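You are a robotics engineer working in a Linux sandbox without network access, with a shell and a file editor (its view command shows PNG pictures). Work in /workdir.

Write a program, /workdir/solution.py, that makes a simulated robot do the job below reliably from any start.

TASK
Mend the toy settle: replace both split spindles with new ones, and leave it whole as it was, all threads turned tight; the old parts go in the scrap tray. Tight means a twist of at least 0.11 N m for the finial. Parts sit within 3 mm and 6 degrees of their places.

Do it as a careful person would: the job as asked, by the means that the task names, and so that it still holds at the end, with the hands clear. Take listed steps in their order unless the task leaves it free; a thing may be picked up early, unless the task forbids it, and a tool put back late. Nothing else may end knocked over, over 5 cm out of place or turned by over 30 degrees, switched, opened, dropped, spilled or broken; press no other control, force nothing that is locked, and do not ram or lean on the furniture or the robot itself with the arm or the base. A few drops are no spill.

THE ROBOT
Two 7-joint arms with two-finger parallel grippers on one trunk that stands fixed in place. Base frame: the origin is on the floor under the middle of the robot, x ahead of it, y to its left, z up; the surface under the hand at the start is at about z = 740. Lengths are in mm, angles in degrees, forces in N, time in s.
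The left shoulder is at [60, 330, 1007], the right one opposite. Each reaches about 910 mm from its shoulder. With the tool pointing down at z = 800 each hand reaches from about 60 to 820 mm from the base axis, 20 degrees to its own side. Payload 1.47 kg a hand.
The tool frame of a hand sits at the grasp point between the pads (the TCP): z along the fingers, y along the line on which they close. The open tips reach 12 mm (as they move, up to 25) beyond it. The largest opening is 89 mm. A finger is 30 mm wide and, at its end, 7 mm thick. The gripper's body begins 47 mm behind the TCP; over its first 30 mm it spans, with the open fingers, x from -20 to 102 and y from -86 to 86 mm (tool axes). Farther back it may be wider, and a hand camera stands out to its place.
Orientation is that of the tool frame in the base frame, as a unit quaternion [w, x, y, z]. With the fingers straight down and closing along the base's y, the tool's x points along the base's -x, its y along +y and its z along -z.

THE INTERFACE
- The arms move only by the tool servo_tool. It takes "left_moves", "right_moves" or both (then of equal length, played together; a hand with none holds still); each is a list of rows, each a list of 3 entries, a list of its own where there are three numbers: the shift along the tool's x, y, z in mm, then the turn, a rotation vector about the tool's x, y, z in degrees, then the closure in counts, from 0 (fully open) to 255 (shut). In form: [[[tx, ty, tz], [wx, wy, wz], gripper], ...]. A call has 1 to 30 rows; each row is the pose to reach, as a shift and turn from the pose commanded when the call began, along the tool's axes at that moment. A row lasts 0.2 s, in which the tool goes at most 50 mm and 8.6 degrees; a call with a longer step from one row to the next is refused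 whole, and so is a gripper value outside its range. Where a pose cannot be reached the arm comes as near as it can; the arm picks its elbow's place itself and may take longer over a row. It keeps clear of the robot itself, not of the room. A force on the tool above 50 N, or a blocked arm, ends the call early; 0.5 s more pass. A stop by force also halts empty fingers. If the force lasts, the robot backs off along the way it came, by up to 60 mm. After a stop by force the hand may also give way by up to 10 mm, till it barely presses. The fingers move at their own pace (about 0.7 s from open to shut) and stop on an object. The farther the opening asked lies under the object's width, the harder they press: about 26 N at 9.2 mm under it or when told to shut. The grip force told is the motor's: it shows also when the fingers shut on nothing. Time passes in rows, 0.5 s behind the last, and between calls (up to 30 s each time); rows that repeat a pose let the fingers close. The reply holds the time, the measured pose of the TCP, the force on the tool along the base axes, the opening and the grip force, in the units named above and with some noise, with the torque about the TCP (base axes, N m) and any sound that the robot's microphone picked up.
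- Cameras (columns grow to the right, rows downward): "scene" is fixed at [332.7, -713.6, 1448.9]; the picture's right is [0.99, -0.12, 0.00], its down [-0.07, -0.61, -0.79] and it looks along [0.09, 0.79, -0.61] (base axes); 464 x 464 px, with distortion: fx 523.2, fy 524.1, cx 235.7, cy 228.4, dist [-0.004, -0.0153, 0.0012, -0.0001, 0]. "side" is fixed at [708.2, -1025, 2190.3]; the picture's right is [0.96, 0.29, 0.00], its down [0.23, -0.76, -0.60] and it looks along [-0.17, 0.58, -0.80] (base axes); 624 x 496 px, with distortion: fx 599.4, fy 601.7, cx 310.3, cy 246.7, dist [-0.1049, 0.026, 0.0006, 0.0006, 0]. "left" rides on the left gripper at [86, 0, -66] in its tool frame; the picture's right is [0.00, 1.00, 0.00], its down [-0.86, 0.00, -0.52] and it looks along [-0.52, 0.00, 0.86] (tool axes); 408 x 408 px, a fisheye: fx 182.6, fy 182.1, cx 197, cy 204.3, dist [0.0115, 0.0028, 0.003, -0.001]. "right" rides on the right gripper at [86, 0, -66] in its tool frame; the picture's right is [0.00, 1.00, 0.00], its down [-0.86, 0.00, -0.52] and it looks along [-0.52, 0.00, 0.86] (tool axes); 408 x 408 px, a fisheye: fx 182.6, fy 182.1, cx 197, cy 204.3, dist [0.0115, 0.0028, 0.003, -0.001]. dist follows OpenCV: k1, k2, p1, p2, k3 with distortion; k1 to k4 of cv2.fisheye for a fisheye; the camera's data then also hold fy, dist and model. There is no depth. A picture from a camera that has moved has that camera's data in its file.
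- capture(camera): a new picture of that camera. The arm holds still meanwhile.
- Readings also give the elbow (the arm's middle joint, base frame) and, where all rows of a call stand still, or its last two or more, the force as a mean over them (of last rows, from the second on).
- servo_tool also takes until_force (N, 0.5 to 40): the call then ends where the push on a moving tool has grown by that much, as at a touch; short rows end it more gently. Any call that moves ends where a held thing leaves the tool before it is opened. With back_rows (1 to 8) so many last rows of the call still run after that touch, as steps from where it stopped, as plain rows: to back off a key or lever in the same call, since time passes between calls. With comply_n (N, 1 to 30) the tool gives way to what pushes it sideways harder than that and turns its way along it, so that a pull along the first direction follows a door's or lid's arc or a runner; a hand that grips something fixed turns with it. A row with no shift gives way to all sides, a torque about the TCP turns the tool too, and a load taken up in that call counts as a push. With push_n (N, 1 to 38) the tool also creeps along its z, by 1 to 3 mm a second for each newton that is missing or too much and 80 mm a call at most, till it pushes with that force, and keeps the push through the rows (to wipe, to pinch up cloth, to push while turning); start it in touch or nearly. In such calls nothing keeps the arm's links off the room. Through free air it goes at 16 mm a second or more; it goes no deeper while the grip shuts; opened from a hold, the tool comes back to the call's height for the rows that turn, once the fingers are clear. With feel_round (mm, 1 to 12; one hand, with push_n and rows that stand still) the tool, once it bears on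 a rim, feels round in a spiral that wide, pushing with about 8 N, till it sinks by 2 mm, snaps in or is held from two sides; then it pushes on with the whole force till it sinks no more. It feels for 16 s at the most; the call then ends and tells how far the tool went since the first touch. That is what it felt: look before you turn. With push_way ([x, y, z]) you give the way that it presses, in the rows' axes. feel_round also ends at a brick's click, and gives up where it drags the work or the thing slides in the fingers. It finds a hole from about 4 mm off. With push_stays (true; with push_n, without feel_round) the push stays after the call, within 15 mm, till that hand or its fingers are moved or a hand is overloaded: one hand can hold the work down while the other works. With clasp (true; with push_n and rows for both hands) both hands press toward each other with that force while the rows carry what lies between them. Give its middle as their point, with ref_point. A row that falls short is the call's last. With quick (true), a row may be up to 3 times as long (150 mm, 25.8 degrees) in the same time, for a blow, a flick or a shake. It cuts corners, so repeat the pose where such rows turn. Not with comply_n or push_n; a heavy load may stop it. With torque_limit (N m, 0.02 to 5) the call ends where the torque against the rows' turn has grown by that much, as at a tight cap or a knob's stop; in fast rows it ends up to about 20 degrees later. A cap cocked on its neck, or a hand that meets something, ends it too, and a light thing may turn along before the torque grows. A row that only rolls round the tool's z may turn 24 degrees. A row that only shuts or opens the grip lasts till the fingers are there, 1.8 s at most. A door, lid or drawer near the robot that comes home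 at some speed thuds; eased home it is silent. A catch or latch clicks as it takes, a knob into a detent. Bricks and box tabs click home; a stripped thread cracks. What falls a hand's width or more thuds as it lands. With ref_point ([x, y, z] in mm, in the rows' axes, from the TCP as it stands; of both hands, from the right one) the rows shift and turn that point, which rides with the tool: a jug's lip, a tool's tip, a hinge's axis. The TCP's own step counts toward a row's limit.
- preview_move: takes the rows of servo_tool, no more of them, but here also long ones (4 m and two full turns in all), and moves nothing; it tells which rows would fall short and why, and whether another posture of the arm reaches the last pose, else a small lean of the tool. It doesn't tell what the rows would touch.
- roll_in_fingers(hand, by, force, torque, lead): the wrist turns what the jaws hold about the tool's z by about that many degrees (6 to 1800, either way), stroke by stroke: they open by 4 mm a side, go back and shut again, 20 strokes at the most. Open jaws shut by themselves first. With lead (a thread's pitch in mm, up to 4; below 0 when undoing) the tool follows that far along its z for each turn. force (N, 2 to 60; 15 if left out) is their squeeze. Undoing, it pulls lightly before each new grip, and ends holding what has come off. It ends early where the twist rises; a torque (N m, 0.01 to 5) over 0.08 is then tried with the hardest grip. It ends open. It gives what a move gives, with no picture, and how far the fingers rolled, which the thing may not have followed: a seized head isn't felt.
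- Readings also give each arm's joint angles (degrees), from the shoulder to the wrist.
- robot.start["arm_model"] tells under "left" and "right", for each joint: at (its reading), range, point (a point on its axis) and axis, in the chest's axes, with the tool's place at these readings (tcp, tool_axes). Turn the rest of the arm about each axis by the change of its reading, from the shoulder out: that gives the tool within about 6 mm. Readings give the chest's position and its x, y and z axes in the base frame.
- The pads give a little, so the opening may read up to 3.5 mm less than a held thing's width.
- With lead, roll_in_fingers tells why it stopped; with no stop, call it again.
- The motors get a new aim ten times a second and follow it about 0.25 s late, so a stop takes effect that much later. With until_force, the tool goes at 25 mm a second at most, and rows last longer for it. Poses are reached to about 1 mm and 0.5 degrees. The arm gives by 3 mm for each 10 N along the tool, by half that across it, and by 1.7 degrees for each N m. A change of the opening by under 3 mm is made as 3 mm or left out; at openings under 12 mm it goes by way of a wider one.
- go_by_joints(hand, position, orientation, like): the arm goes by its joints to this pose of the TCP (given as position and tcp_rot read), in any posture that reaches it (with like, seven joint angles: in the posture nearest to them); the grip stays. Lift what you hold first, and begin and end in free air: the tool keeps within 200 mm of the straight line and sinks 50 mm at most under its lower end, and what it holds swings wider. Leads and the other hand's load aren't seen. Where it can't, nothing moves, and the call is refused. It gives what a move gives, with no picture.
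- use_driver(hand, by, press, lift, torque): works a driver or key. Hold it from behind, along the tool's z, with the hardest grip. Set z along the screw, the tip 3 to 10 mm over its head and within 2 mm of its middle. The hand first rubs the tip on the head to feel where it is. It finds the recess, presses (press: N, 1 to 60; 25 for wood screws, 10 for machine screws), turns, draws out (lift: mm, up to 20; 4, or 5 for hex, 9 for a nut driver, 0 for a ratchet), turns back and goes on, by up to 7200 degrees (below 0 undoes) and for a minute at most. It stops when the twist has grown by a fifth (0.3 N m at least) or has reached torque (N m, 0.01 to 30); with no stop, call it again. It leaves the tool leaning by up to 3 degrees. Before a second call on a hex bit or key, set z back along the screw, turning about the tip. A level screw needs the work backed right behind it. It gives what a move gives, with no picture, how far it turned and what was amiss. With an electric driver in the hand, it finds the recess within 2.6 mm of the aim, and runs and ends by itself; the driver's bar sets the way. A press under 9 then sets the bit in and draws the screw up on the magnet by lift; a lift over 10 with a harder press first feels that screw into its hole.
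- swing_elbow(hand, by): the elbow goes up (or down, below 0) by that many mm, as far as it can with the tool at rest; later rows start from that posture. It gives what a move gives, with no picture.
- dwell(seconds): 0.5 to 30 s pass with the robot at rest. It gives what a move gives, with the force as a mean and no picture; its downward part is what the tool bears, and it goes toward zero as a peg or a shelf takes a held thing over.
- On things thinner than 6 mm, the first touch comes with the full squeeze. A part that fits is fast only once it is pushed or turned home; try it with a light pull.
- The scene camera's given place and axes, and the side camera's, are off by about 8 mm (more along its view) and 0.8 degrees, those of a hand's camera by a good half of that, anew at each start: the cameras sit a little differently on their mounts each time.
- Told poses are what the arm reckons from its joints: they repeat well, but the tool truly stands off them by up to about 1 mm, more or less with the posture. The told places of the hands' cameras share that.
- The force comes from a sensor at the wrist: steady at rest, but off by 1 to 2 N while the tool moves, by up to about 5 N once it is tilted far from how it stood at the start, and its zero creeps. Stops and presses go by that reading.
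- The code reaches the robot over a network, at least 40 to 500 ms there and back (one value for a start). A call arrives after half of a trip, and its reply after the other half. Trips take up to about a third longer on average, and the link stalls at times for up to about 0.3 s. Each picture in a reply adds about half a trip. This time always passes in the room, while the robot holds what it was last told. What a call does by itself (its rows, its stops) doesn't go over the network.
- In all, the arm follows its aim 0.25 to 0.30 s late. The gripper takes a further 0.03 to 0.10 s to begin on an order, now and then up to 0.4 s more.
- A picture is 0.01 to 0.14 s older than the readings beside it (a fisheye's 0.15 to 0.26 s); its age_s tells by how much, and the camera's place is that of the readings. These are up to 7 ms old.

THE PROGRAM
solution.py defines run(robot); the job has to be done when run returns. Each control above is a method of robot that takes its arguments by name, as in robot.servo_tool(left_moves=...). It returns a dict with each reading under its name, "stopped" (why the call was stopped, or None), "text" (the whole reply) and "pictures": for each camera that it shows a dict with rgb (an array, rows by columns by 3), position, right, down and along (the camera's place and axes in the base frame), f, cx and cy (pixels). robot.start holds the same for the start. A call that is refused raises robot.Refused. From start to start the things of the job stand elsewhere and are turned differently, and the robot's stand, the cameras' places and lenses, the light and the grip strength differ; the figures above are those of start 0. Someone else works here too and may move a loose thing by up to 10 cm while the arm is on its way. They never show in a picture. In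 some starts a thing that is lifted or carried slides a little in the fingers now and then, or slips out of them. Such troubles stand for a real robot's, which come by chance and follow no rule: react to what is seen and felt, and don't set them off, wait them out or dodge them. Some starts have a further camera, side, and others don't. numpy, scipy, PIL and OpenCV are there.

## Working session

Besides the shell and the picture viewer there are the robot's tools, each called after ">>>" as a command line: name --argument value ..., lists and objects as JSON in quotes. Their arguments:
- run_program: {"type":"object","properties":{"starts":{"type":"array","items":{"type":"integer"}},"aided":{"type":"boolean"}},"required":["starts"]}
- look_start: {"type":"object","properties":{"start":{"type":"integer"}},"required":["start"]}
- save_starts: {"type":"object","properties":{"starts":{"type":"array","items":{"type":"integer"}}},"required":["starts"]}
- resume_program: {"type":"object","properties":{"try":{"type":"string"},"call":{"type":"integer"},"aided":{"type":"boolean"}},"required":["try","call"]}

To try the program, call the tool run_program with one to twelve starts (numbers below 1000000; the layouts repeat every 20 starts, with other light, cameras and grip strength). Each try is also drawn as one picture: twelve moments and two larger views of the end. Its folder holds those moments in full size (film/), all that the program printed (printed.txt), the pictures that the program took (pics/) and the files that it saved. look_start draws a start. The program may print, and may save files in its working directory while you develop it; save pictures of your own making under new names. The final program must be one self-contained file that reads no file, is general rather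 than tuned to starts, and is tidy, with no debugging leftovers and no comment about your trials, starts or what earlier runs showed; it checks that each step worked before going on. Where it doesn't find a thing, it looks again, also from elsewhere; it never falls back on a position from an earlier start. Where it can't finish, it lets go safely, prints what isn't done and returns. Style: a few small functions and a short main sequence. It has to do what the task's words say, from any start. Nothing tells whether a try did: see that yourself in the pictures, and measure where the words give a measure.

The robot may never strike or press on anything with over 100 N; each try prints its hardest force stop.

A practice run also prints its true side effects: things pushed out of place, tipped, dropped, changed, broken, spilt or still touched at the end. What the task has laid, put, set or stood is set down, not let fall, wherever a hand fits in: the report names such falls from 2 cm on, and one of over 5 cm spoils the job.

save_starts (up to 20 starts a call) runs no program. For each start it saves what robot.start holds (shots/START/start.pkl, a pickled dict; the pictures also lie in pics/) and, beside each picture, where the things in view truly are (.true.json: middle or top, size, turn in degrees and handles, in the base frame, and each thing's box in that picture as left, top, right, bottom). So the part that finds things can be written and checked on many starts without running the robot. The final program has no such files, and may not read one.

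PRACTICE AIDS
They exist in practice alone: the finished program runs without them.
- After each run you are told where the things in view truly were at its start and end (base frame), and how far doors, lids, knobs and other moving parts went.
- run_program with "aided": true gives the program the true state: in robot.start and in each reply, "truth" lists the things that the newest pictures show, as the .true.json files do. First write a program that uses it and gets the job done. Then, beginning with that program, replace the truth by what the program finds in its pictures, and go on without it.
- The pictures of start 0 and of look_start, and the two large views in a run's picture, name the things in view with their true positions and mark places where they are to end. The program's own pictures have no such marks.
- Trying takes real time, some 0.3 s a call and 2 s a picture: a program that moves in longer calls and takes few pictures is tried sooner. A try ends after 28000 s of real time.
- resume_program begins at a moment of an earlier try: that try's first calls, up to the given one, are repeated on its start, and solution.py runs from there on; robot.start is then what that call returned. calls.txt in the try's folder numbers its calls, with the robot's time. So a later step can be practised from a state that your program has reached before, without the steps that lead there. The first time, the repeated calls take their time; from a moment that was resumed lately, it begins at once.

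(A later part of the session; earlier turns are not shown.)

>>> run_program --starts '[0,1,2,3,4,6,8,9,11,13,15,17]' --aided true

```text
start 0: the program ran to its end; ended at 1065 s after 588 calls; force stops 0; side effects: none; picture: runs/028_start0/film.png
truly, at the start (base frame, mm): toy settle seat middle [410.0, 40.0, 841.0], turned -90.0 degrees; cream spindle middle [446.0, 112.0, 867.0], turned -90.0 degrees; cream spindle middle [490.0, 295.0, 805.0], turned -90.0 degrees; cream spindle middle [446.0, 40.0, 867.0], turned -90.0 degrees; cream spindle middle [446.0, 4.0, 867.0], turned -90.0 degrees; cream spindle middle [490.0, 245.0, 805.0], turned -90.0 degrees; crest rail middle [446.0, 40.0, 928.0], turned -90.0 degrees; finial middle [446.0, 148.0, 950.0], turned -90.0 degrees; finial middle [446.0, -68.0, 950.0], turned -90.0 degrees; split spindle middle [446.0, 76.0, 867.0], turned -90.0 degrees; split spindle middle [446.0, -32.0, 867.0], turned -90.0 degrees; scrap top [517.0, -221.0, 745.0], turned -75.0 degrees; stubby wax brush middle [315.0, -300.0, 783.0], turned -90.0 degrees; spindle block middle [490.0, 270.0, 753.0], turned -90.0 degrees; scrap tray middle [517.0, -221.0, 755.0], turned -75.0 degrees
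truly, at the end (base frame, mm): toy settle seat middle [412.0, 40.0, 841.0], turned -91.0 degrees; cream spindle middle [449.0, 112.0, 867.0], turned -91.0 degrees; cream spindle middle [447.0, -32.0, 867.0], turned 17.0 degrees; cream spindle middle [448.0, 40.0, 867.0], turned -91.0 degrees; cream spindle middle [447.0, 4.0, 867.0], turned -91.0 degrees; cream spindle middle [448.0, 76.0, 867.0], turned -91.0 degrees; crest rail middle [448.0, 40.0, 928.0], turned -91.0 degrees; finial middle [449.0, 148.0, 950.0], turned 23.0 degrees; finial middle [447.0, -68.0, 950.0], turned 25.0 degrees; split spindle middle [510.0, -205.0, 753.0], turned -75.0 degrees; split spindle middle [519.0, -239.0, 753.0], turned -76.0 degrees; scrap top [517.0, -221.0, 745.0], turned -75.0 degrees; stubby wax brush middle [315.0, -300.0, 783.0], turned -90.0 degrees; brown wax pot middle [355.0, -360.0, 766.0], turned -90.0 degrees; white wax pot middle [355.0, -440.0, 766.0], turned -90.0 degrees; yellow wax pot middle [355.0, -520.0, 766.0], turned -90.0 degrees
{'fit_spindle': (np.int64(0), 305.0201946933322)}
   (trouble t=459.1 call 271: the new spindle slipped out of the left hand (injected) in step.fit_spindle.go)
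the new spindle slipped out of the left hand (injected)
   seen new spindle [127. -26.   7.] yaw 6 slope 0 up 0.00 [-0.3  0.1  0.6]
   grip right True [  0. -20.  18.] lean [ 0.  0. -0.] yaw 90 call 314
The settle is mended.
t 1065.1 calls 588 real 1342

start 1: the program ran to its end; ended at 824 s after 485 calls; force stops 0; side effects: none; picture: runs/028_start1/film.png
truly, at the start (base frame, mm): toy settle seat middle [410.0, 40.0, 841.0], turned -90.0 degrees; cream spindle middle [446.0, 112.0, 867.0], turned -90.0 degrees; cream spindle middle [511.0, 286.0, 805.0], turned -84.0 degrees; cream spindle middle [446.0, 40.0, 867.0], turned -90.0 degrees; cream spindle middle [446.0, 4.0, 867.0], turned -90.0 degrees; cream spindle middle [516.0, 236.0, 805.0], turned -84.0 degrees; crest rail middle [446.0, 40.0, 928.0], turned -90.0 degrees; finial middle [446.0, 148.0, 950.0], turned -90.0 degrees; finial middle [446.0, -68.0, 950.0], turned -90.0 degrees; split spindle middle [446.0, 76.0, 867.0], turned -90.0 degrees; split spindle middle [446.0, -32.0, 867.0], turned -90.0 degrees; scrap top [517.0, -249.0, 745.0], turned -101.0 degrees; stubby wax brush middle [315.0, -300.0, 783.0], turned -90.0 degrees
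truly, at the end (base frame, mm): toy settle seat middle [409.0, 36.0, 841.0], turned -90.0 degrees; cream spindle middle [445.0, 108.0, 867.0], turned -90.0 degrees; cream spindle middle [445.0, -36.0, 867.0], turned -91.0 degrees; cream spindle middle [445.0, 37.0, 867.0], turned -90.0 degrees; cream spindle middle [445.0, 1.0, 867.0], turned -90.0 degrees; cream spindle middle [446.0, 72.0, 867.0], turned -90.0 degrees; crest rail middle [445.0, 36.0, 928.0], turned -90.0 degrees; finial middle [445.0, 144.0, 950.0], turned 26.0 degrees; finial middle [445.0, -72.0, 950.0], turned 19.0 degrees; split spindle middle [516.0, -239.0, 752.0], turned -102.0 degrees; split spindle middle [511.0, -265.0, 753.0], turned -101.0 degrees; scrap top [517.0, -249.0, 745.0], turned -101.0 degrees; stubby wax brush middle [315.0, -300.0, 783.0], turned -90.0 degrees; brown wax pot middle [355.0, -360.0, 766.0], turned -90.0 degrees; white wax pot middle [355.0, -440.0, 766.0], turned -90.0 degrees; yellow wax pot middle [355.0, -520.0, 766.0], turned -90.0 degrees
{'fit_spindle': (np.int64(0), 455.13148898332315)}
The settle is mended.
t 823.8 calls 485 real 1073

start 2: the program ran to its end; ended at 835 s after 491 calls; force stops 0; side effects: none; picture: runs/028_start2/film.png
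truly, at the start (base frame, mm): toy settle seat middle [410.0, 40.0, 841.0], turned -90.0 degrees; cream spindle middle [446.0, 112.0, 867.0], turned -90.0 degrees; cream spindle middle [511.0, 289.0, 805.0], turned -88.0 degrees; cream spindle middle [446.0, 40.0, 867.0], turned -90.0 degrees; cream spindle middle [446.0, 4.0, 867.0], turned -90.0 degrees; cream spindle middle [513.0, 239.0, 805.0], turned -88.0 degrees; crest rail middle [446.0, 40.0, 928.0], turned -90.0 degrees; finial middle [446.0, 148.0, 950.0], turned -90.0 degrees; finial middle [446.0, -68.0, 950.0], turned -90.0 degrees; split spindle middle [446.0, 76.0, 867.0], turned -90.0 degrees; split spindle middle [446.0, -32.0, 867.0], turned -90.0 degrees; scrap top [540.0, -211.0, 745.0], turned -98.0 degrees; stubby wax brush middle [315.0, -300.0, 783.0], turned -90.0 degrees; scrap tray middle [540.0, -211.0, 755.0], turned -98.0 degrees
truly, at the end (base frame, mm): toy settle seat middle [410.0, 40.0, 841.0], turned -90.0 degrees; cream spindle middle [446.0, 112.0, 867.0], turned -90.0 degrees; cream spindle middle [446.0, -32.0, 867.0], turned -90.0 degrees; cream spindle middle [446.0, 40.0, 867.0], turned -90.0 degrees; cream spindle middle [446.0, 4.0, 867.0], turned -90.0 degrees; cream spindle middle [446.0, 76.0, 867.0], turned -90.0 degrees; crest rail middle [446.0, 40.0, 928.0], turned -90.0 degrees; finial middle [446.0, 148.0, 950.0], turned 26.0 degrees; finial middle [446.0, -68.0, 950.0], turned 17.0 degrees; split spindle middle [539.0, -194.0, 753.0], turned -98.0 degrees; split spindle middle [536.0, -227.0, 753.0], turned -98.0 degrees; scrap top [540.0, -211.0, 745.0], turned -98.0 degrees; stubby wax brush middle [315.0, -300.0, 783.0], turned -90.0 degrees; brown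 wax pot middle [355.0, -360.0, 766.0], turned -90.0 degrees; white wax pot middle [355.0, -440.0, 766.0], turned -90.0 degrees; yellow wax pot middle [355.0, -520.0, 766.0], turned -90.0 degrees
{'fit_spindle': (np.int64(1), 350.2307920871655)}
The settle is mended.
t 834.4 calls 491 real 1033

start 3: the program ran to its end; ended at 906 s after 502 calls; force stops 0; side effects: none; picture: runs/028_start3/film.png
truly, at the start (base frame, mm): toy settle seat middle [410.0, 40.0, 841.0], turned -90.0 degrees; cream spindle middle [446.0, 112.0, 867.0], turned -90.0 degrees; cream spindle middle [523.0, 281.0, 805.0], turned -84.0 degrees; cream spindle middle [446.0, 40.0, 867.0], turned -90.0 degrees; cream spindle middle [446.0, 4.0, 867.0], turned -90.0 degrees; cream spindle middle [528.0, 232.0, 805.0], turned -84.0 degrees; crest rail middle [446.0, 40.0, 928.0], turned -90.0 degrees; finial middle [446.0, 148.0, 950.0], turned -90.0 degrees; finial middle [446.0, -68.0, 950.0], turned -90.0 degrees; split spindle middle [446.0, 76.0, 867.0], turned -90.0 degrees; split spindle middle [446.0, -32.0, 867.0], turned -90.0 degrees; scrap top [575.0, -246.0, 745.0], turned -70.0 degrees; stubby wax brush middle [315.0, -300.0, 783.0], turned -90.0 degrees; spindle block middle [525.0, 256.0, 753.0], turned -84.0 degrees
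truly, at the end (base frame, mm): toy settle seat middle [410.0, 41.0, 841.0], turned -90.0 degrees; cream spindle middle [446.0, 113.0, 867.0], turned -90.0 degrees; cream spindle middle [446.0, -31.0, 867.0], turned -91.0 degrees; cream spindle middle [446.0, 41.0, 867.0], turned -90.0 degrees; cream spindle middle [446.0, 5.0, 867.0], turned -90.0 degrees; cream spindle middle [446.0, 77.0, 867.0], turned -90.0 degrees; crest rail middle [446.0, 41.0, 928.0], turned -90.0 degrees; finial middle [447.0, 149.0, 950.0], turned 23.0 degrees; finial middle [445.0, -67.0, 950.0], turned 22.0 degrees; split spindle middle [565.0, -231.0, 753.0], turned -70.0 degrees; split spindle middle [575.0, -260.0, 752.0], turned -69.0 degrees; scrap top [575.0, -246.0, 745.0], turned -70.0 degrees; stubby wax brush middle [315.0, -300.0, 783.0], turned -90.0 degrees; brown wax pot middle [355.0, -360.0, 766.0], turned -90.0 degrees; white wax pot middle [355.0, -440.0, 766.0], turned -90.0 degrees; yellow wax pot middle [355.0, -520.0, 766.0], turned -90.0 degrees
{'fit_spindle': (np.int64(1), 359.8383822518613)}
   (trouble t=653.8 call 381: the finial does not take the thread in put_together.attempt.put_on_finial)
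the finial does not take the thread
The settle is mended.
t 906.0 calls 502 real 1100

start 4: the program ran to its end; ended at 1007 s after 584 calls; force stops 0; side effects: none; picture: runs/028_start4/film.png
truly, at the start (base frame, mm): toy settle seat middle [460.0, 40.0, 841.0], turned -90.0 degrees; cream spindle middle [496.0, 112.0, 867.0], turned -90.0 degrees; cream spindle middle [560.0, 299.0, 805.0], turned -81.0 degrees; cream spindle middle [496.0, 40.0, 867.0], turned -90.0 degrees; cream spindle middle [496.0, 4.0, 867.0], turned -90.0 degrees; cream spindle middle [568.0, 250.0, 805.0], turned -81.0 degrees; crest rail middle [496.0, 40.0, 928.0], turned -90.0 degrees; finial middle [496.0, 148.0, 950.0], turned -90.0 degrees; finial middle [496.0, -68.0, 950.0], turned -90.0 degrees; split spindle middle [496.0, 76.0, 867.0], turned -90.0 degrees; split spindle middle [496.0, -32.0, 867.0], turned -90.0 degrees; scrap top [614.0, -244.0, 745.0], turned -97.0 degrees; stubby wax brush middle [365.0, -300.0, 783.0], turned -90.0 degrees; brown wax pot middle [405.0, -360.0, 766.0], turned -90.0 degrees; wax pot lid middle [320.0, -360.0, 746.0], turned -90.0 degrees
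truly, at the end (base frame, mm): toy settle seat middle [460.0, 40.0, 841.0], turned -90.0 degrees; cream spindle middle [496.0, 112.0, 867.0], turned -90.0 degrees; cream spindle middle [497.0, -32.0, 867.0], turned -90.0 degrees; cream spindle middle [496.0, 40.0, 867.0], turned -90.0 degrees; cream spindle middle [496.0, 4.0, 867.0], turned -90.0 degrees; cream spindle middle [496.0, 76.0, 867.0], turned -90.0 degrees; crest rail middle [496.0, 40.0, 928.0], turned -90.0 degrees; finial middle [496.0, 148.0, 950.0], turned 29.0 degrees; finial middle [497.0, -68.0, 950.0], turned 24.0 degrees; split spindle middle [612.0, -231.0, 753.0], turned -98.0 degrees; split spindle middle [609.0, -261.0, 753.0], turned -97.0 degrees; scrap top [614.0, -244.0, 745.0], turned -97.0 degrees; stubby wax brush middle [365.0, -300.0, 783.0], turned -90.0 degrees; brown wax pot middle [405.0, -360.0, 766.0], turned -90.0 degrees; white wax pot middle [405.0, -440.0, 766.0], turned -90.0 degrees; yellow wax pot middle [405.0, -520.0, 766.0], turned -90.0 degrees
{'take_off_rail': (0, 180.7186911318554)}
   (trouble t=290.8 call 170: the rail slipped out of the left hand (injected) in step.take_off_rail.go)
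the rail slipped out of the left hand (injected)
   seen rail [-79. -27.  20.] yaw 2 slope 0 up 1.00 [ 0. -0.  0.]
   grip right False [   0. -122.   18.] lean [ 0. -0.  0.] yaw -90 call 214
   seen rail [-144. -100.   20.] yaw -0 slope 0 up 1.00 [-0.1 -0.1  0. ]
   grip right True [ 0. 30. 18.] lean [ 0. -0.  0.] yaw -90 call 268
The settle is mended.
t 1006.5 calls 584 real 1266

start 6: the program ran to its end; ended at 1245 s after 702 calls; force stops 0; side effects: none; picture: runs/028_start6/film.png
truly, at the start (base frame, mm): toy settle seat middle [410.0, 90.0, 841.0], turned -90.0 degrees; cream spindle middle [446.0, 162.0, 867.0], turned -90.0 degrees; cream spindle middle [497.0, 344.0, 805.0], turned -88.0 degrees; cream spindle middle [446.0, 90.0, 867.0], turned -90.0 degrees; cream spindle middle [446.0, 54.0, 867.0], turned -90.0 degrees; cream spindle middle [498.0, 294.0, 805.0], turned -88.0 degrees; crest rail middle [446.0, 90.0, 928.0], turned -90.0 degrees; finial middle [446.0, 198.0, 950.0], turned -90.0 degrees; finial middle [446.0, -18.0, 950.0], turned -90.0 degrees; split spindle middle [446.0, 126.0, 867.0], turned -90.0 degrees; split spindle middle [446.0, 18.0, 867.0], turned -90.0 degrees; scrap top [532.0, -157.0, 745.0], turned -77.0 degrees
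truly, at the end (base frame, mm): toy settle seat middle [412.0, 93.0, 841.0], turned -89.0 degrees; cream spindle middle [446.0, 165.0, 867.0], turned -89.0 degrees; cream spindle middle [449.0, 22.0, 867.0], turned -89.0 degrees; cream spindle middle [448.0, 94.0, 867.0], turned -89.0 degrees; cream spindle middle [448.0, 58.0, 867.0], turned -89.0 degrees; cream spindle middle [447.0, 129.0, 867.0], turned -90.0 degrees; crest rail middle [447.0, 94.0, 928.0], turned -89.0 degrees; finial middle [446.0, 202.0, 950.0], turned 24.0 degrees; finial middle [449.0, -14.0, 950.0], turned 25.0 degrees; split spindle middle [525.0, -144.0, 753.0], turned -78.0 degrees; split spindle middle [532.0, -176.0, 753.0], turned -79.0 degrees; scrap top [532.0, -157.0, 745.0], turned -77.0 degrees; stubby wax brush middle [315.0, -250.0, 783.0], turned -90.0 degrees; brown wax pot middle [355.0, -310.0, 766.0], turned -90.0 degrees; white wax pot middle [355.0, -390.0, 766.0], turned -90.0 degrees; yellow wax pot middle [355.0, -470.0, 766.0], turned -90.0 degrees
{'take_off_rail': (0, 142.31447518731855)}
   (trouble t=296.1 call 171: the rail slipped out of the left hand (injected) in step.take_off_rail.go)
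the rail slipped out of the left hand (injected)
   seen rail [-234.  -25.   12.] yaw 2 slope -0 up 0.00 [ 2.3 -3.1 -0. ]
   grip right True [ 0. 30. 18.] lean [ 0. -0.  0.] yaw -90 call 214
   (trouble t=430.5 call 240: the rail slipped out of the left hand in go.servo.check_load)
the rail slipped out of the left hand
   seen rail [-147. -102.   20.] yaw 1 slope 0 up 1.00 [ 0.9 -2.3  0. ]
   grip right False [  0. -30.  18.] lean [ 0. -0.  0.] yaw -90 call 284
   seen rail [-145.  -99.   20.] yaw 0 slope 0 up 1.00 [ 1.2 -2.8  0. ]
   grip right False [  0. -30.  18.] lean [-0. -0.  0.] yaw -90 call 337
   (trouble t=618.0 call 344: the fingers did not close on the rail in retrieve.pick_up.grip)
the fingers did not close on the rail
   seen rail [-197. -137.   20.] yaw -2 slope -0 up 1.00 [ 1.6 -2.5 -0. ]
   grip right True [ 0. 30. 18.] lean [-0. -0.  0.] yaw -90 call 387
The settle is mended.
t 1244.4 calls 702 real 1465

start 8: the program ran to its end; ended at 834 s after 479 calls; force stops 0; side effects: none; picture: runs/028_start8/film.png
truly, at the start (base frame, mm): toy settle seat middle [510.0, 40.0, 841.0], turned -90.0 degrees; cream spindle middle [546.0, 112.0, 867.0], turned -90.0 degrees; cream spindle middle [590.0, 295.0, 805.0], turned -90.0 degrees; cream spindle middle [546.0, 40.0, 867.0], turned -90.0 degrees; cream spindle middle [546.0, 4.0, 867.0], turned -90.0 degrees; cream spindle middle [590.0, 245.0, 805.0], turned -90.0 degrees; crest rail middle [546.0, 40.0, 928.0], turned -90.0 degrees; finial middle [546.0, 148.0, 950.0], turned -90.0 degrees; finial middle [546.0, -68.0, 950.0], turned -90.0 degrees; split spindle middle [546.0, 76.0, 867.0], turned -90.0 degrees; split spindle middle [546.0, -32.0, 867.0], turned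 -90.0 degrees; scrap top [674.0, -229.0, 745.0], turned -103.0 degrees; stubby wax brush middle [415.0, -300.0, 783.0], turned -90.0 degrees
truly, at the end (base frame, mm): toy settle seat middle [512.0, 41.0, 841.0], turned -90.0 degrees; cream spindle middle [548.0, 112.0, 867.0], turned -90.0 degrees; cream spindle middle [548.0, -32.0, 867.0], turned -91.0 degrees; cream spindle middle [548.0, 41.0, 867.0], turned -90.0 degrees; cream spindle middle [548.0, 5.0, 867.0], turned -90.0 degrees; cream spindle middle [549.0, 76.0, 867.0], turned -91.0 degrees; crest rail middle [549.0, 40.0, 928.0], turned -90.0 degrees; finial middle [549.0, 148.0, 950.0], turned 21.0 degrees; finial middle [548.0, -68.0, 950.0], turned 25.0 degrees; split spindle middle [675.0, -215.0, 753.0], turned -103.0 degrees; split spindle middle [668.0, -244.0, 753.0], turned -102.0 degrees; scrap top [674.0, -229.0, 745.0], turned -103.0 degrees; stubby wax brush middle [415.0, -300.0, 783.0], turned -90.0 degrees; brown wax pot middle [455.0, -360.0, 766.0], turned -90.0 degrees; white wax pot middle [455.0, -440.0, 766.0], turned -90.0 degrees; yellow wax pot middle [455.0, -520.0, 766.0], turned -90.0 degrees
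{'fit_spindle': (np.int64(0), 483.851095866362)}
The settle is mended.
t 834.0 calls 479 real 1092

start 9: the program ran to its end; ended at 962 s after 547 calls; force stops 0; side effects: none; picture: runs/028_start9/film.png
truly, at the start (base frame, mm): toy settle seat middle [410.0, 40.0, 841.0], turned -90.0 degrees; cream spindle middle [446.0, 112.0, 867.0], turned -90.0 degrees; cream spindle middle [490.0, 295.0, 805.0], turned -90.0 degrees; cream spindle middle [446.0, 40.0, 867.0], turned -90.0 degrees; cream spindle middle [446.0, 4.0, 867.0], turned -90.0 degrees; cream spindle middle [490.0, 245.0, 805.0], turned -90.0 degrees; crest rail middle [446.0, 40.0, 928.0], turned -90.0 degrees; finial middle [446.0, 148.0, 950.0], turned -90.0 degrees; finial middle [446.0, -68.0, 950.0], turned -90.0 degrees; split spindle middle [446.0, 76.0, 867.0], turned -90.0 degrees; split spindle middle [446.0, -32.0, 867.0], turned -90.0 degrees; scrap top [515.0, -221.0, 745.0], turned -94.0 degrees; stubby wax brush middle [315.0, -300.0, 783.0], turned -90.0 degrees; spindle block middle [490.0, 270.0, 753.0], turned -90.0 degrees
truly, at the end (base frame, mm): toy settle seat middle [410.0, 38.0, 841.0], turned -90.0 degrees; cream spindle middle [446.0, 109.0, 867.0], turned -91.0 degrees; cream spindle middle [445.0, -35.0, 867.0], turned -90.0 degrees; cream spindle middle [446.0, 37.0, 867.0], turned -91.0 degrees; cream spindle middle [445.0, 1.0, 867.0], turned -90.0 degrees; cream spindle middle [446.0, 73.0, 867.0], turned -91.0 degrees; crest rail middle [445.0, 37.0, 928.0], turned -91.0 degrees; finial middle [446.0, 145.0, 950.0], turned 21.0 degrees; finial middle [445.0, -71.0, 950.0], turned 23.0 degrees; split spindle middle [513.0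, -211.0, 752.0], turned -95.0 degrees; split spindle middle [511.0, -235.0, 752.0], turned -94.0 degrees; scrap top [515.0, -221.0, 745.0], turned -94.0 degrees; stubby wax brush middle [315.0, -300.0, 783.0], turned -90.0 degrees; brown wax pot middle [355.0, -360.0, 766.0], turned -90.0 degrees; white wax pot middle [355.0, -440.0, 766.0], turned -90.0 degrees; yellow wax pot middle [355.0, -520.0, 766.0], turned -90.0 degrees
{'take_off_rail': (0, 139.5180427695635)}
   (trouble t=291.1 call 171: the rail slipped out of the left hand (injected) in step.take_off_rail.go)
the rail slipped out of the left hand (injected)
   seen rail [-180.  -19.   12.] yaw 15 slope -0 up -0.00 [ 1.3 -0.8 -0. ]
   grip right True [ 0. 30. 18.] lean [ 0.  0. -0.] yaw -90 call 214
The settle is mended.
t 962.0 calls 547 real 1174

start 11: the program ran to its end; ended at 1647 s after 848 calls; force stops 0; side effects: none; picture: runs/028_start11/film.png
truly, at the start (base frame, mm): toy settle seat middle [410.0, 140.0, 841.0], turned -90.0 degrees; cream spindle middle [446.0, 212.0, 867.0], turned -90.0 degrees; cream spindle middle [502.0, 401.0, 805.0], turned -96.0 degrees; cream spindle middle [446.0, 140.0, 867.0], turned -90.0 degrees; cream spindle middle [446.0, 104.0, 867.0], turned -90.0 degrees; cream spindle middle [497.0, 351.0, 805.0], turned -96.0 degrees; crest rail middle [446.0, 140.0, 928.0], turned -90.0 degrees; finial middle [446.0, 248.0, 950.0], turned -90.0 degrees; finial middle [446.0, 32.0, 950.0], turned -90.0 degrees; split spindle middle [446.0, 176.0, 867.0], turned -90.0 degrees; split spindle middle [446.0, 68.0, 867.0], turned -90.0 degrees; scrap top [565.0, -113.0, 745.0], turned -89.0 degrees
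truly, at the end (base frame, mm): toy settle seat middle [412.0, 140.0, 841.0], turned -90.0 degrees; cream spindle middle [447.0, 212.0, 867.0], turned -90.0 degrees; cream spindle middle [449.0, 68.0, 867.0], turned -90.0 degrees; cream spindle middle [448.0, 140.0, 867.0], turned -89.0 degrees; cream spindle middle [448.0, 104.0, 867.0], turned -90.0 degrees; cream spindle middle [447.0, 176.0, 867.0], turned -90.0 degrees; crest rail middle [448.0, 140.0, 928.0], turned -90.0 degrees; finial middle [394.0, 230.0, 844.0], turned 92.0 degrees; finial middle [423.0, 53.0, 844.0], turned 135.0 degrees; split spindle middle [561.0, -96.0, 753.0], turned -89.0 degrees; split spindle middle [561.0, -129.0, 753.0], turned -89.0 degrees; scrap top [565.0, -113.0, 745.0], turned -89.0 degrees; stubby wax brush middle [315.0, -200.0, 783.0], turned -90.0 degrees; brown wax pot middle [355.0, -260.0, 766.0], turned -90.0 degrees; spindle block middle [500.0, 376.0, 753.0], turned -96.0 degrees; white wax pot middle [355.0, -340.0, 766.0], turned -90.0 degrees
s the tool got
   (trouble t=1266.1 call 635: the left hand was stopped: stopped in row 9 (left hand): the force on the tool changed by as much as was asked; the commanded pose now lies on the row's line, as far along as the tool got in retrieve.take_finial.ease)
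the left hand was stopped: stopped in row 9 (left hand): the force on the tool changed by as much as was asked; the commanded pose now lies on the row's line, as far along as the tool got
   (trouble t=1359.2 call 687: the left hand was stopped: stopped in row 9 (left hand): the force on the tool changed by as much as was asked; the commanded pose now lies on the row's line, as far along as the tool got in retrieve.take_finial.ease)
the left hand was stopped: stopped in row 9 (left hand): the force on the tool changed by as much as was asked; the commanded pose now lies on the row's line, as far along as the tool got
   (trouble t=1451.0 call 739: the left hand was stopped: stopped in row 9 (left hand): the force on the tool changed by as much as was asked; the commanded pose now lies on the row's line, as far along as the tool got in retrieve.take_finial.ease)
the left hand was stopped: stopped in row 9 (left hand): the force on the tool changed by as much as was asked; the commanded pose now lies on the row's line, as far along as the tool got
   (trouble t=1543.4 call 791: the left hand was stopped: stopped in row 9 (left hand): the force on the tool changed by as much as was asked; the commanded pose now lies on the row's line, as far along as the tool got in retrieve.take_finial.ease)
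the left hand was stopped: stopped in row 9 (left hand): the force on the tool changed by as much as was asked; the commanded pose now lies on the row's line, as far along as the tool got
   (trouble t=1636.0 call 842: the left hand was stopped: stopped in row 9 (left hand): the force on the tool changed by as much as was asked; the commanded pose now lies on the row's line, as far along as the tool got in retrieve.take_finial.ease)
the left hand was stopped: stopped in row 9 (left hand): the force on the tool changed by as much as was asked; the commanded pose now lies on the row's line, as far along as the tool got
Stopped: the left hand was stopped: stopped in row 9 (left hand): the force on the tool changed by as much as was asked; the commanded pose now lies on the row's line, as far along as the tool got. Not done: putting the rail and the finials back, tightening the finials.
t 1646.7 calls 848 real 1654

start 13: the program ran to its end; ended at 1029 s after 586 calls; force stops 0; side effects: none; picture: runs/028_start13/film.png
truly, at the start (base frame, mm): toy settle seat middle [410.0, 140.0, 841.0], turned -90.0 degrees; cream spindle middle [446.0, 212.0, 867.0], turned -90.0 degrees; cream spindle middle [530.0, 383.0, 805.0], turned -85.0 degrees; cream spindle middle [446.0, 140.0, 867.0], turned -90.0 degrees; cream spindle middle [446.0, 104.0, 867.0], turned -90.0 degrees; cream spindle middle [535.0, 334.0, 805.0], turned -85.0 degrees; crest rail middle [446.0, 140.0, 928.0], turned -90.0 degrees; finial middle [446.0, 248.0, 950.0], turned -90.0 degrees; finial middle [446.0, 32.0, 950.0], turned -90.0 degrees; split spindle middle [446.0, 176.0, 867.0], turned -90.0 degrees; split spindle middle [446.0, 68.0, 867.0], turned -90.0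 degrees; scrap top [563.0, -140.0, 745.0], turned -101.0 degrees; stubby wax brush middle [315.0, -200.0, 783.0], turned -90.0 degrees; brown wax pot middle [355.0, -260.0, 766.0], turned -90.0 degrees; scrap tray middle [563.0, -140.0, 755.0], turned -101.0 degrees; wax pot lid middle [270.0, -260.0, 746.0], turned -90.0 degrees
truly, at the end (base frame, mm): toy settle seat middle [413.0, 139.0, 841.0], turned -90.0 degrees; cream spindle middle [450.0, 210.0, 867.0], turned -90.0 degrees; cream spindle middle [449.0, 67.0, 867.0], turned -91.0 degrees; cream spindle middle [449.0, 138.0, 867.0], turned -90.0 degrees; cream spindle middle [449.0, 103.0, 867.0], turned -90.0 degrees; cream spindle middle [450.0, 175.0, 867.0], turned -91.0 degrees; crest rail middle [449.0, 139.0, 928.0], turned -90.0 degrees; finial middle [450.0, 246.0, 950.0], turned 22.0 degrees; finial middle [448.0, 31.0, 950.0], turned 24.0 degrees; split spindle middle [563.0, -124.0, 753.0], turned -100.0 degrees; split spindle middle [557.0, -156.0, 753.0], turned -101.0 degrees; scrap top [563.0, -140.0, 745.0], turned -101.0 degrees; stubby wax brush middle [315.0, -200.0, 783.0], turned -90.0 degrees; brown wax pot middle [355.0, -260.0, 766.0], turned -90.0 degrees; white wax pot middle [355.0, -340.0, 766.0], turned -90.0 degrees; yellow wax pot middle [355.0, -420.0, 766.0], turned -90.0 degrees
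{'take_off_rail': (0, 162.42547012409304)}
   (trouble t=298.9 call 171: the rail slipped out of the left hand (injected) in step.take_off_rail.go)
the rail slipped out of the left hand (injected)
   seen rail [-93. -31.  20.] yaw -3 slope -0 up 1.00 [ 0.1  0.2 -0. ]
   grip right False [-5. 30. 23.] lean [ -0. -12.   0.] yaw -90 call 214
   seen rail [-143.  -99.   20.] yaw -1 slope 0 up 1.00 [ 0.3 -0.   0. ]
   grip right True [ 0. 30. 18.] lean [-0. -0.  0.] yaw -90 call 268
The settle is mended.
t 1029.2 calls 586 real 1250

start 15: the program ran to its end; ended at 1765 s after 965 calls; force stops 0; side effects: none; picture: runs/028_start15/film.png
truly, at the start (base frame, mm): toy settle seat middle [410.0, 40.0, 841.0], turned -90.0 degrees; cream spindle middle [446.0, 112.0, 867.0], turned -90.0 degrees; cream spindle middle [527.0, 268.0, 805.0], turned -84.0 degrees; cream spindle middle [446.0, 40.0, 867.0], turned -90.0 degrees; cream spindle middle [446.0, 4.0, 867.0], turned -90.0 degrees; cream spindle middle [532.0, 218.0, 805.0], turned -84.0 degrees; crest rail middle [446.0, 40.0, 928.0], turned -90.0 degrees; finial middle [446.0, 148.0, 950.0], turned -90.0 degrees; finial middle [446.0, -68.0, 950.0], turned -90.0 degrees; split spindle middle [446.0, 76.0, 867.0], turned -90.0 degrees; split spindle middle [446.0, -32.0, 867.0], turned -90.0 degrees; scrap top [523.0, -222.0, 745.0], turned -65.0 degrees; stubby wax brush middle [315.0, -300.0, 783.0], turned -90.0 degrees; spindle block middle [529.0, 243.0, 753.0], turned -84.0 degrees; brown wax pot middle [355.0, -360.0, 766.0], turned -90.0 degrees
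truly, at the end (base frame, mm): toy settle seat middle [410.0, 39.0, 841.0], turned -90.0 degrees; cream spindle middle [447.0, 110.0, 867.0], turned -90.0 degrees; cream spindle middle [446.0, -34.0, 867.0], turned -90.0 degrees; cream spindle middle [446.0, 39.0, 867.0], turned -90.0 degrees; cream spindle middle [446.0, 3.0, 867.0], turned -89.0 degrees; cream spindle middle [447.0, 74.0, 867.0], turned -91.0 degrees; crest rail middle [446.0, 38.0, 928.0], turned -90.0 degrees; finial middle [447.0, 147.0, 950.0], turned 25.0 degrees; finial middle [446.0, -69.0, 950.0], turned 20.0 degrees; split spindle middle [513.0, -210.0, 753.0], turned -65.0 degrees; split spindle middle [529.0, -244.0, 753.0], turned -65.0 degrees; scrap top [523.0, -222.0, 745.0], turned -65.0 degrees; stubby wax brush middle [315.0, -300.0, 783.0], turned -90.0 degrees; brown wax pot middle [355.0, -360.0, 766.0], turned -90.0 degrees; white wax pot middle [355.0, -440.0, 766.0], turned -90.0 degrees; yellow wax pot middle [355.0, -520.0, 766.0], turned -90.0 degrees
{'take_off_rail': (0, 174.82919482685466)}
   (trouble t=304.1 call 172: the rail slipped out of the left hand (injected) in step.take_off_rail.go)
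the rail slipped out of the left hand (injected)
   seen rail [-62. -29.  12.] yaw -4 slope 0 up 0.00 [-0.1  1.5  0. ]
   drag right False [-21.   0.  40.] lean [ -0. -42.   0.] yaw 180 call 215
   seen rail [-66. -28.  12.] yaw -4 slope 0 up -0.00 [0.2 1.8 0. ]
   drag right False [-12.  -0.  40.] lean [ -0. -42.   0.] yaw 180 call 265
   seen rail [-109.  -22.   12.] yaw 2 slope 0 up -0.00 [-0.1  0.6 -0. ]
   grip right False [-5. 30. 25.] lean [ -0. -12.   0.] yaw -90 call 317
   seen rail [-145. -100.   12.] yaw -1 slope 0 up -0.00 [0.1 1.1 0. ]
   grip right True [ 0. 30. 18.] lean [-0. -0.  0.] yaw -90 call 371
   (trouble t=732.0 call 398: the rail slipped out of the left hand in go.servo.check_load)
the rail slipped out of the left hand
   seen rail [-150.  -97.   20.] yaw -10 slope 0 up 1.00 [0.5 0.5 0. ]
   grip right True [ 0. 30. 18.] lean [-0.  0.  0.] yaw -90 call 442
   (trouble t=948.3 call 531: the split spindle does not lie in the tray in scrap_spindles.attempt.scrap_spindle)
the split spindle does not lie in the tray
   seen split spindle [  61. -268.   28.] yaw -65 slope -20 up -0.35 [-0.3  1.2 -0.3]
   grip right False [ -0. -46.  21.] lean [-12.   0.   0.] yaw -90 call 574
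   seen split spindle [-147.   92.    7.] yaw 0 slope -0 up -0.00 [-0.4  0.5 -0.4]
   grip right True [ 0.  0. 18.] lean [-0.  0.  0.] yaw 90 call 630
   (trouble t=1347.5 call 750: the rail slipped out of the left hand in go.servo.check_load)
the rail slipped out of the left hand
   seen rail [-142.  -79.   20.] yaw -1 slope 0 up 1.00 [0.1 1.1 0. ]
   grip right True [-0. 30. 18.] lean [ 0.  0. -0.] yaw -90 call 793
The settle is mended.
t 1765.0 calls 965 real 1835

start 17: the program ran to its end; ended at 1418 s after 708 calls; force stops 0; side effects: none; picture: runs/028_start17/film.png
truly, at the start (base frame, mm): toy settle seat middle [460.0, 140.0, 841.0], turned -90.0 degrees; cream spindle middle [496.0, 212.0, 867.0], turned -90.0 degrees; cream spindle middle [540.0, 395.0, 805.0], turned -90.0 degrees; cream spindle middle [496.0, 140.0, 867.0], turned -90.0 degrees; cream spindle middle [496.0, 104.0, 867.0], turned -90.0 degrees; cream spindle middle [540.0, 345.0, 805.0], turned -90.0 degrees; crest rail middle [496.0, 140.0, 928.0], turned -90.0 degrees; finial middle [496.0, 248.0, 950.0], turned -90.0 degrees; finial middle [496.0, 32.0, 950.0], turned -90.0 degrees; split spindle middle [496.0, 176.0, 867.0], turned -90.0 degrees; split spindle middle [496.0, 68.0, 867.0], turned -90.0 degrees; scrap top [606.0, -134.0, 745.0], turned -55.0 degrees; stubby wax brush middle [365.0, -200.0, 783.0], turned -90.0 degrees; brown wax pot middle [405.0, -260.0, 766.0], turned -90.0 degrees; wax pot lid middle [320.0, -260.0, 746.0], turned -90.0 degrees; white wax pot middle [405.0, -340.0, 766.0], turned -90.0 degrees
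truly, at the end (base frame, mm): toy settle seat middle [458.0, 141.0, 841.0], turned -90.0 degrees; cream spindle middle [493.0, 213.0, 867.0], turned -89.0 degrees; cream spindle middle [494.0, 69.0, 867.0], turned -90.0 degrees; cream spindle middle [493.0, 141.0, 867.0], turned -90.0 degrees; cream spindle middle [494.0, 106.0, 867.0], turned -90.0 degrees; cream spindle middle [493.0, 177.0, 867.0], turned -90.0 degrees; crest rail middle [493.0, 142.0, 928.0], turned -90.0 degrees; finial middle [493.0, 249.0, 950.0], turned 28.0 degrees; finial middle [494.0, 33.0, 950.0], turned 24.0 degrees; split spindle middle [594.0, -125.0, 753.0], turned -55.0 degrees; split spindle middle [613.0, -151.0, 753.0], turned -55.0 degrees; scrap top [606.0, -134.0, 745.0], turned -55.0 degrees; stubby wax brush middle [365.0, -200.0, 783.0], turned -90.0 degrees; brown wax pot middle [405.0, -260.0, 766.0], turned -90.0 degrees; white wax pot middle [405.0, -340.0, 766.0], turned -90.0 degrees; wax pot lid middle [320.0, -260.0, 746.0], turned -90.0 degrees
{'take_off_rail': (0, 171.58099859358708)}
   (trouble t=334.2 call 170: the rail slipped out of the left hand (injected) in step.take_off_rail.go)
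the rail slipped out of the left hand (injected)
   seen rail [-88. -31.  20.] yaw -1 slope -0 up 1.00 [ 0.6 -1.   0. ]
   grip right False [-10.  30.  27.] lean [  0. -24.   0.] yaw -90 call 214
   seen rail [-135.  -98.   20.] yaw 0 slope 0 up 1.00 [ 0.8 -1.5 -0. ]
   grip right True [ 0. 30. 18.] lean [-0. -0.  0.] yaw -90 call 268
   (trouble t=547.9 call 276: the fingers did not close on the rail in retrieve.pick_up.grip)
the fingers did not close on the rail
   seen rail [-90. -64.  20.] yaw 1 slope 0 up 1.00 [ 0.7 -1.7  0. ]
   grip right False [-5. 30. 23.] lean [ -0. -12.   0.] yaw -90 call 319
   seen rail [-142. -101.   20.] yaw 0 slope 0 up 1.00 [ 0.8 -1.5  0. ]
   grip right True [-0. 30. 18.] lean [ 0.  0. -0.] yaw -90 call 373
   (trouble t=1259.5 call 633: the finial does not take the thread in put_together.attempt.put_on_finial)
the finial does not take the thread
The settle is mended.
t 1417.2 calls 708 real 1495
```

```bash
cd /workdir/dev; ls -la; wc -l motion.py vision.py task.py; cat mk.sh
```

```text
total 672
drwxr-xr-x 2 agent agent  4096 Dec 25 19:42 .
drwxr-xr-x 8 agent agent  4096 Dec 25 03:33 ..
-rw-r--r-- 1 agent agent  1603 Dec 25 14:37 bench.py
-rw-r--r-- 1 agent agent   372 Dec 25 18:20 c1.py
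-rw-r--r-- 1 agent agent  1581 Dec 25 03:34 cam.py
-rw-r--r-- 1 agent agent  1239 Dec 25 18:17 cf.py
-rw-r--r-- 1 agent agent  3757 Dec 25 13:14 debug.py
-rw-r--r-- 1 agent agent  1002 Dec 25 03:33 e1.py
-rw-r--r-- 1 agent agent   924 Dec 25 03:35 e2.py
-rw-r--r-- 1 agent agent  1220 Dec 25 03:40 e3.py
-rw-r--r-- 1 agent agent  1596 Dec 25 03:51 e4.py
-rw-r--r-- 1 agent agent  1955 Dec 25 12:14 e5.py
-rw-r--r-- 1 agent agent  7607 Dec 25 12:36 e6.py
-rw-r--r-- 1 agent agent  6669 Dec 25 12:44 e7.py
-rw-r--r-- 1 agent agent   879 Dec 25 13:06 e8.py
-rw-r--r-- 1 agent agent   768 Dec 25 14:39 e9.py
-rw-r--r-- 1 agent agent   222 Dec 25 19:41 ed.py
-rw-r--r-- 1 agent agent   702 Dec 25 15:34 elb.py
-rw-r--r-- 1 agent agent   398 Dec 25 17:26 g1.py
-rw-r--r-- 1 agent agent  1465 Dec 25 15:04 held.py
-rw-r--r-- 1 agent agent   410 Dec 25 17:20 ho.py
-rw-r--r-- 1 agent agent   893 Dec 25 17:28 inject.py
-rw-r--r-- 1 agent agent  1865 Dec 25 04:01 kin.py
-rw-r--r-- 1 agent agent   453 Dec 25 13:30 lg.py
-rw-r--r-- 1 agent agent  2585 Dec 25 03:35 lib0.py
-rw-r--r-- 1 agent agent  4473 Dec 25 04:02 lib1.py
-rw-r--r-- 1 agent agent   425 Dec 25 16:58 lost.py
-rw-r--r-- 1 agent agent   300 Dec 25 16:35 m1.py
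-rw-r--r-- 1 agent agent   434 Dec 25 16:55 m2.py
-rw-r--r-- 1 agent agent  1331 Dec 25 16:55 m3.py
-rw-r--r-- 1 agent agent   978 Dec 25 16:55 m4.py
-rw-r--r-- 1 agent agent   369 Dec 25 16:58 m5.py
-rw-r--r-- 1 agent agent  1005 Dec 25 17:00 m6.py
-rw-r--r-- 1 agent agent  1445 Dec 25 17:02 m7.py
-rw-r--r-- 1 agent agent  1108 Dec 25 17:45 m8.py
-rwxr-xr-x 1 agent agent   162 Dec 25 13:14 mk.sh
-rw-r--r-- 1 agent agent   705 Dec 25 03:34 mont.py
-rw-r--r-- 1 agent agent 11195 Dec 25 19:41 motion.py
-rw-r--r-- 1 agent agent  8015 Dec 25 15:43 motion_v2.py
-rw-r--r-- 1 agent agent 10304 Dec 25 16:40 motion_v3.py
-rw-r--r-- 1 agent agent 10763 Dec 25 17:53 motion_v4.py
-rw-r--r-- 1 agent agent 10304 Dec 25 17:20 motion_v4pre.py
-rw-r--r-- 1 agent agent 10763 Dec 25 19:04 motion_v5.py
-rw-r--r-- 1 agent agent   596 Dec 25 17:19 mv.py
-rw-r--r-- 1 agent agent   198 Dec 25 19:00 n1.py
-rw-r--r-- 1 agent agent  1308 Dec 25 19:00 n2.py
-rw-r--r-- 1 agent agent   997 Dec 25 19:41 o1.py
-rw-r--r-- 1 agent agent  1405 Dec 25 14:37 p1.py
-rw-r--r-- 1 agent agent   356 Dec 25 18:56 r1.py
-rw-r--r-- 1 agent agent   730 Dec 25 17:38 s1.py
-rw-r--r-- 1 agent agent  1410 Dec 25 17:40 s2.py
-rw-r--r-- 1 agent agent  1009 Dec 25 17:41 s3.py
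-rw-r--r-- 1 agent agent   699 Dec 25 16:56 slips.py
-rw-r--r-- 1 agent agent   864 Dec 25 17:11 slips2.py
-rw-r--r-- 1 agent agent  1223 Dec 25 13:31 st.py
-rw-r--r-- 1 agent agent  1289 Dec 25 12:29 st1.py
-rw-r--r-- 1 agent agent   675 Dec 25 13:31 state.py
-rw-r--r-- 1 agent agent   446 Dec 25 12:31 t1.py
-rw-r--r-- 1 agent agent   749 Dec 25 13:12 t10.py
-rw-r--r-- 1 agent agent   285 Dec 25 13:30 t11.py
-rw-r--r-- 1 agent agent   305 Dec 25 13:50 t12.py
-rw-r--r-- 1 agent agent   550 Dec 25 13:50 t13.py
-rw-r--r-- 1 agent agent  1349 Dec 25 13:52 t14.py
-rw-r--r-- 1 agent agent   565 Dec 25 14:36 t15.py
-rw-r--r-- 1 agent agent  1743 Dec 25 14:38 t16.py
-rw-r--r-- 1 agent agent   622 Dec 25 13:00 t2.py
-rw-r--r-- 1 agent agent   492 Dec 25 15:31 t20.py
-rw-r--r-- 1 agent agent   679 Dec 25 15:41 t21.py
-rw-r--r-- 1 agent agent   664 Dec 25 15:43 t22.py
-rw-r--r-- 1 agent agent   827 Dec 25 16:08 t23.py
-rw-r--r-- 1 agent agent   873 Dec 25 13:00 t3.py
-rw-r--r-- 1 agent agent  1689 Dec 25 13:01 t4.py
-rw-r--r-- 1 agent agent   996 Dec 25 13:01 t5.py
-rw-r--r-- 1 agent agent  1506 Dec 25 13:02 t6.py
-rw-r--r-- 1 agent agent   705 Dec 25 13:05 t7.py
-rw-r--r-- 1 agent agent   351 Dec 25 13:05 t8.py
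-rw-r--r-- 1 agent agent   241 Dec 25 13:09 t9.py
-rw-r--r-- 1 agent agent 30130 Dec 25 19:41 task.py
-rw-r--r-- 1 agent agent 15189 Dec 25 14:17 task_v1.py
-rw-r--r-- 1 agent agent 16506 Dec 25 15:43 task_v2.py
-rw-r--r-- 1 agent agent 18911 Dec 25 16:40 task_v3.py
-rw-r--r-- 1 agent agent 26917 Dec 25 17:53 task_v4.py
-rw-r--r-- 1 agent agent 29052 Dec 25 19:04 task_v5.py
-rw-r--r-- 1 agent agent  1099 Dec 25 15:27 tq.py
-rw-r--r-- 1 agent agent   851 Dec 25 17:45 tr.py
-rw-r--r-- 1 agent agent 21792 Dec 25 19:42 vision.py
-rw-r--r-- 1 agent agent 12791 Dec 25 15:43 vision_v2.py
-rw-r--r-- 1 agent agent 12709 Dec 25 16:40 vision_v3.py
-rw-r--r-- 1 agent agent 20165 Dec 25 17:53 vision_v4.py
-rw-r--r-- 1 agent agent 16815 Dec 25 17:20 vision_v4pre.py
-rw-r--r-- 1 agent agent 20324 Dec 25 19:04 vision_v5.py
-rw-r--r-- 1 agent agent  3335 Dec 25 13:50 vt.py
-rw-r--r-- 1 agent agent  2070 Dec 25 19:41 wrap.py
-rw-r--r-- 1 agent agent  1627 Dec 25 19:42 x.py
-rw-r--r-- 1 agent agent  1048 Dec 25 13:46 x1.py
-rw-r--r-- 1 agent agent  2112 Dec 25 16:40 x2.py
-rw-r--r-- 1 agent agent   957 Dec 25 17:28 x3.py
-rw-r--r-- 1 agent agent   689 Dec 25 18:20 x4.py
-rw-r--r-- 1 agent agent   753 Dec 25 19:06 x5.py
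-rw-r--r-- 1 agent agent   734 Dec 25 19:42 x6.py
  273 motion.py
  395 vision.py
  675 task.py
 1343 total
#!/bin/sh
cd /workdir/dev; cat motion.py vision.py task.py debug.py wrap.py $1 > ../solution.py; python3 -c "import ast;ast.parse(open('../solution.py').read())"
```

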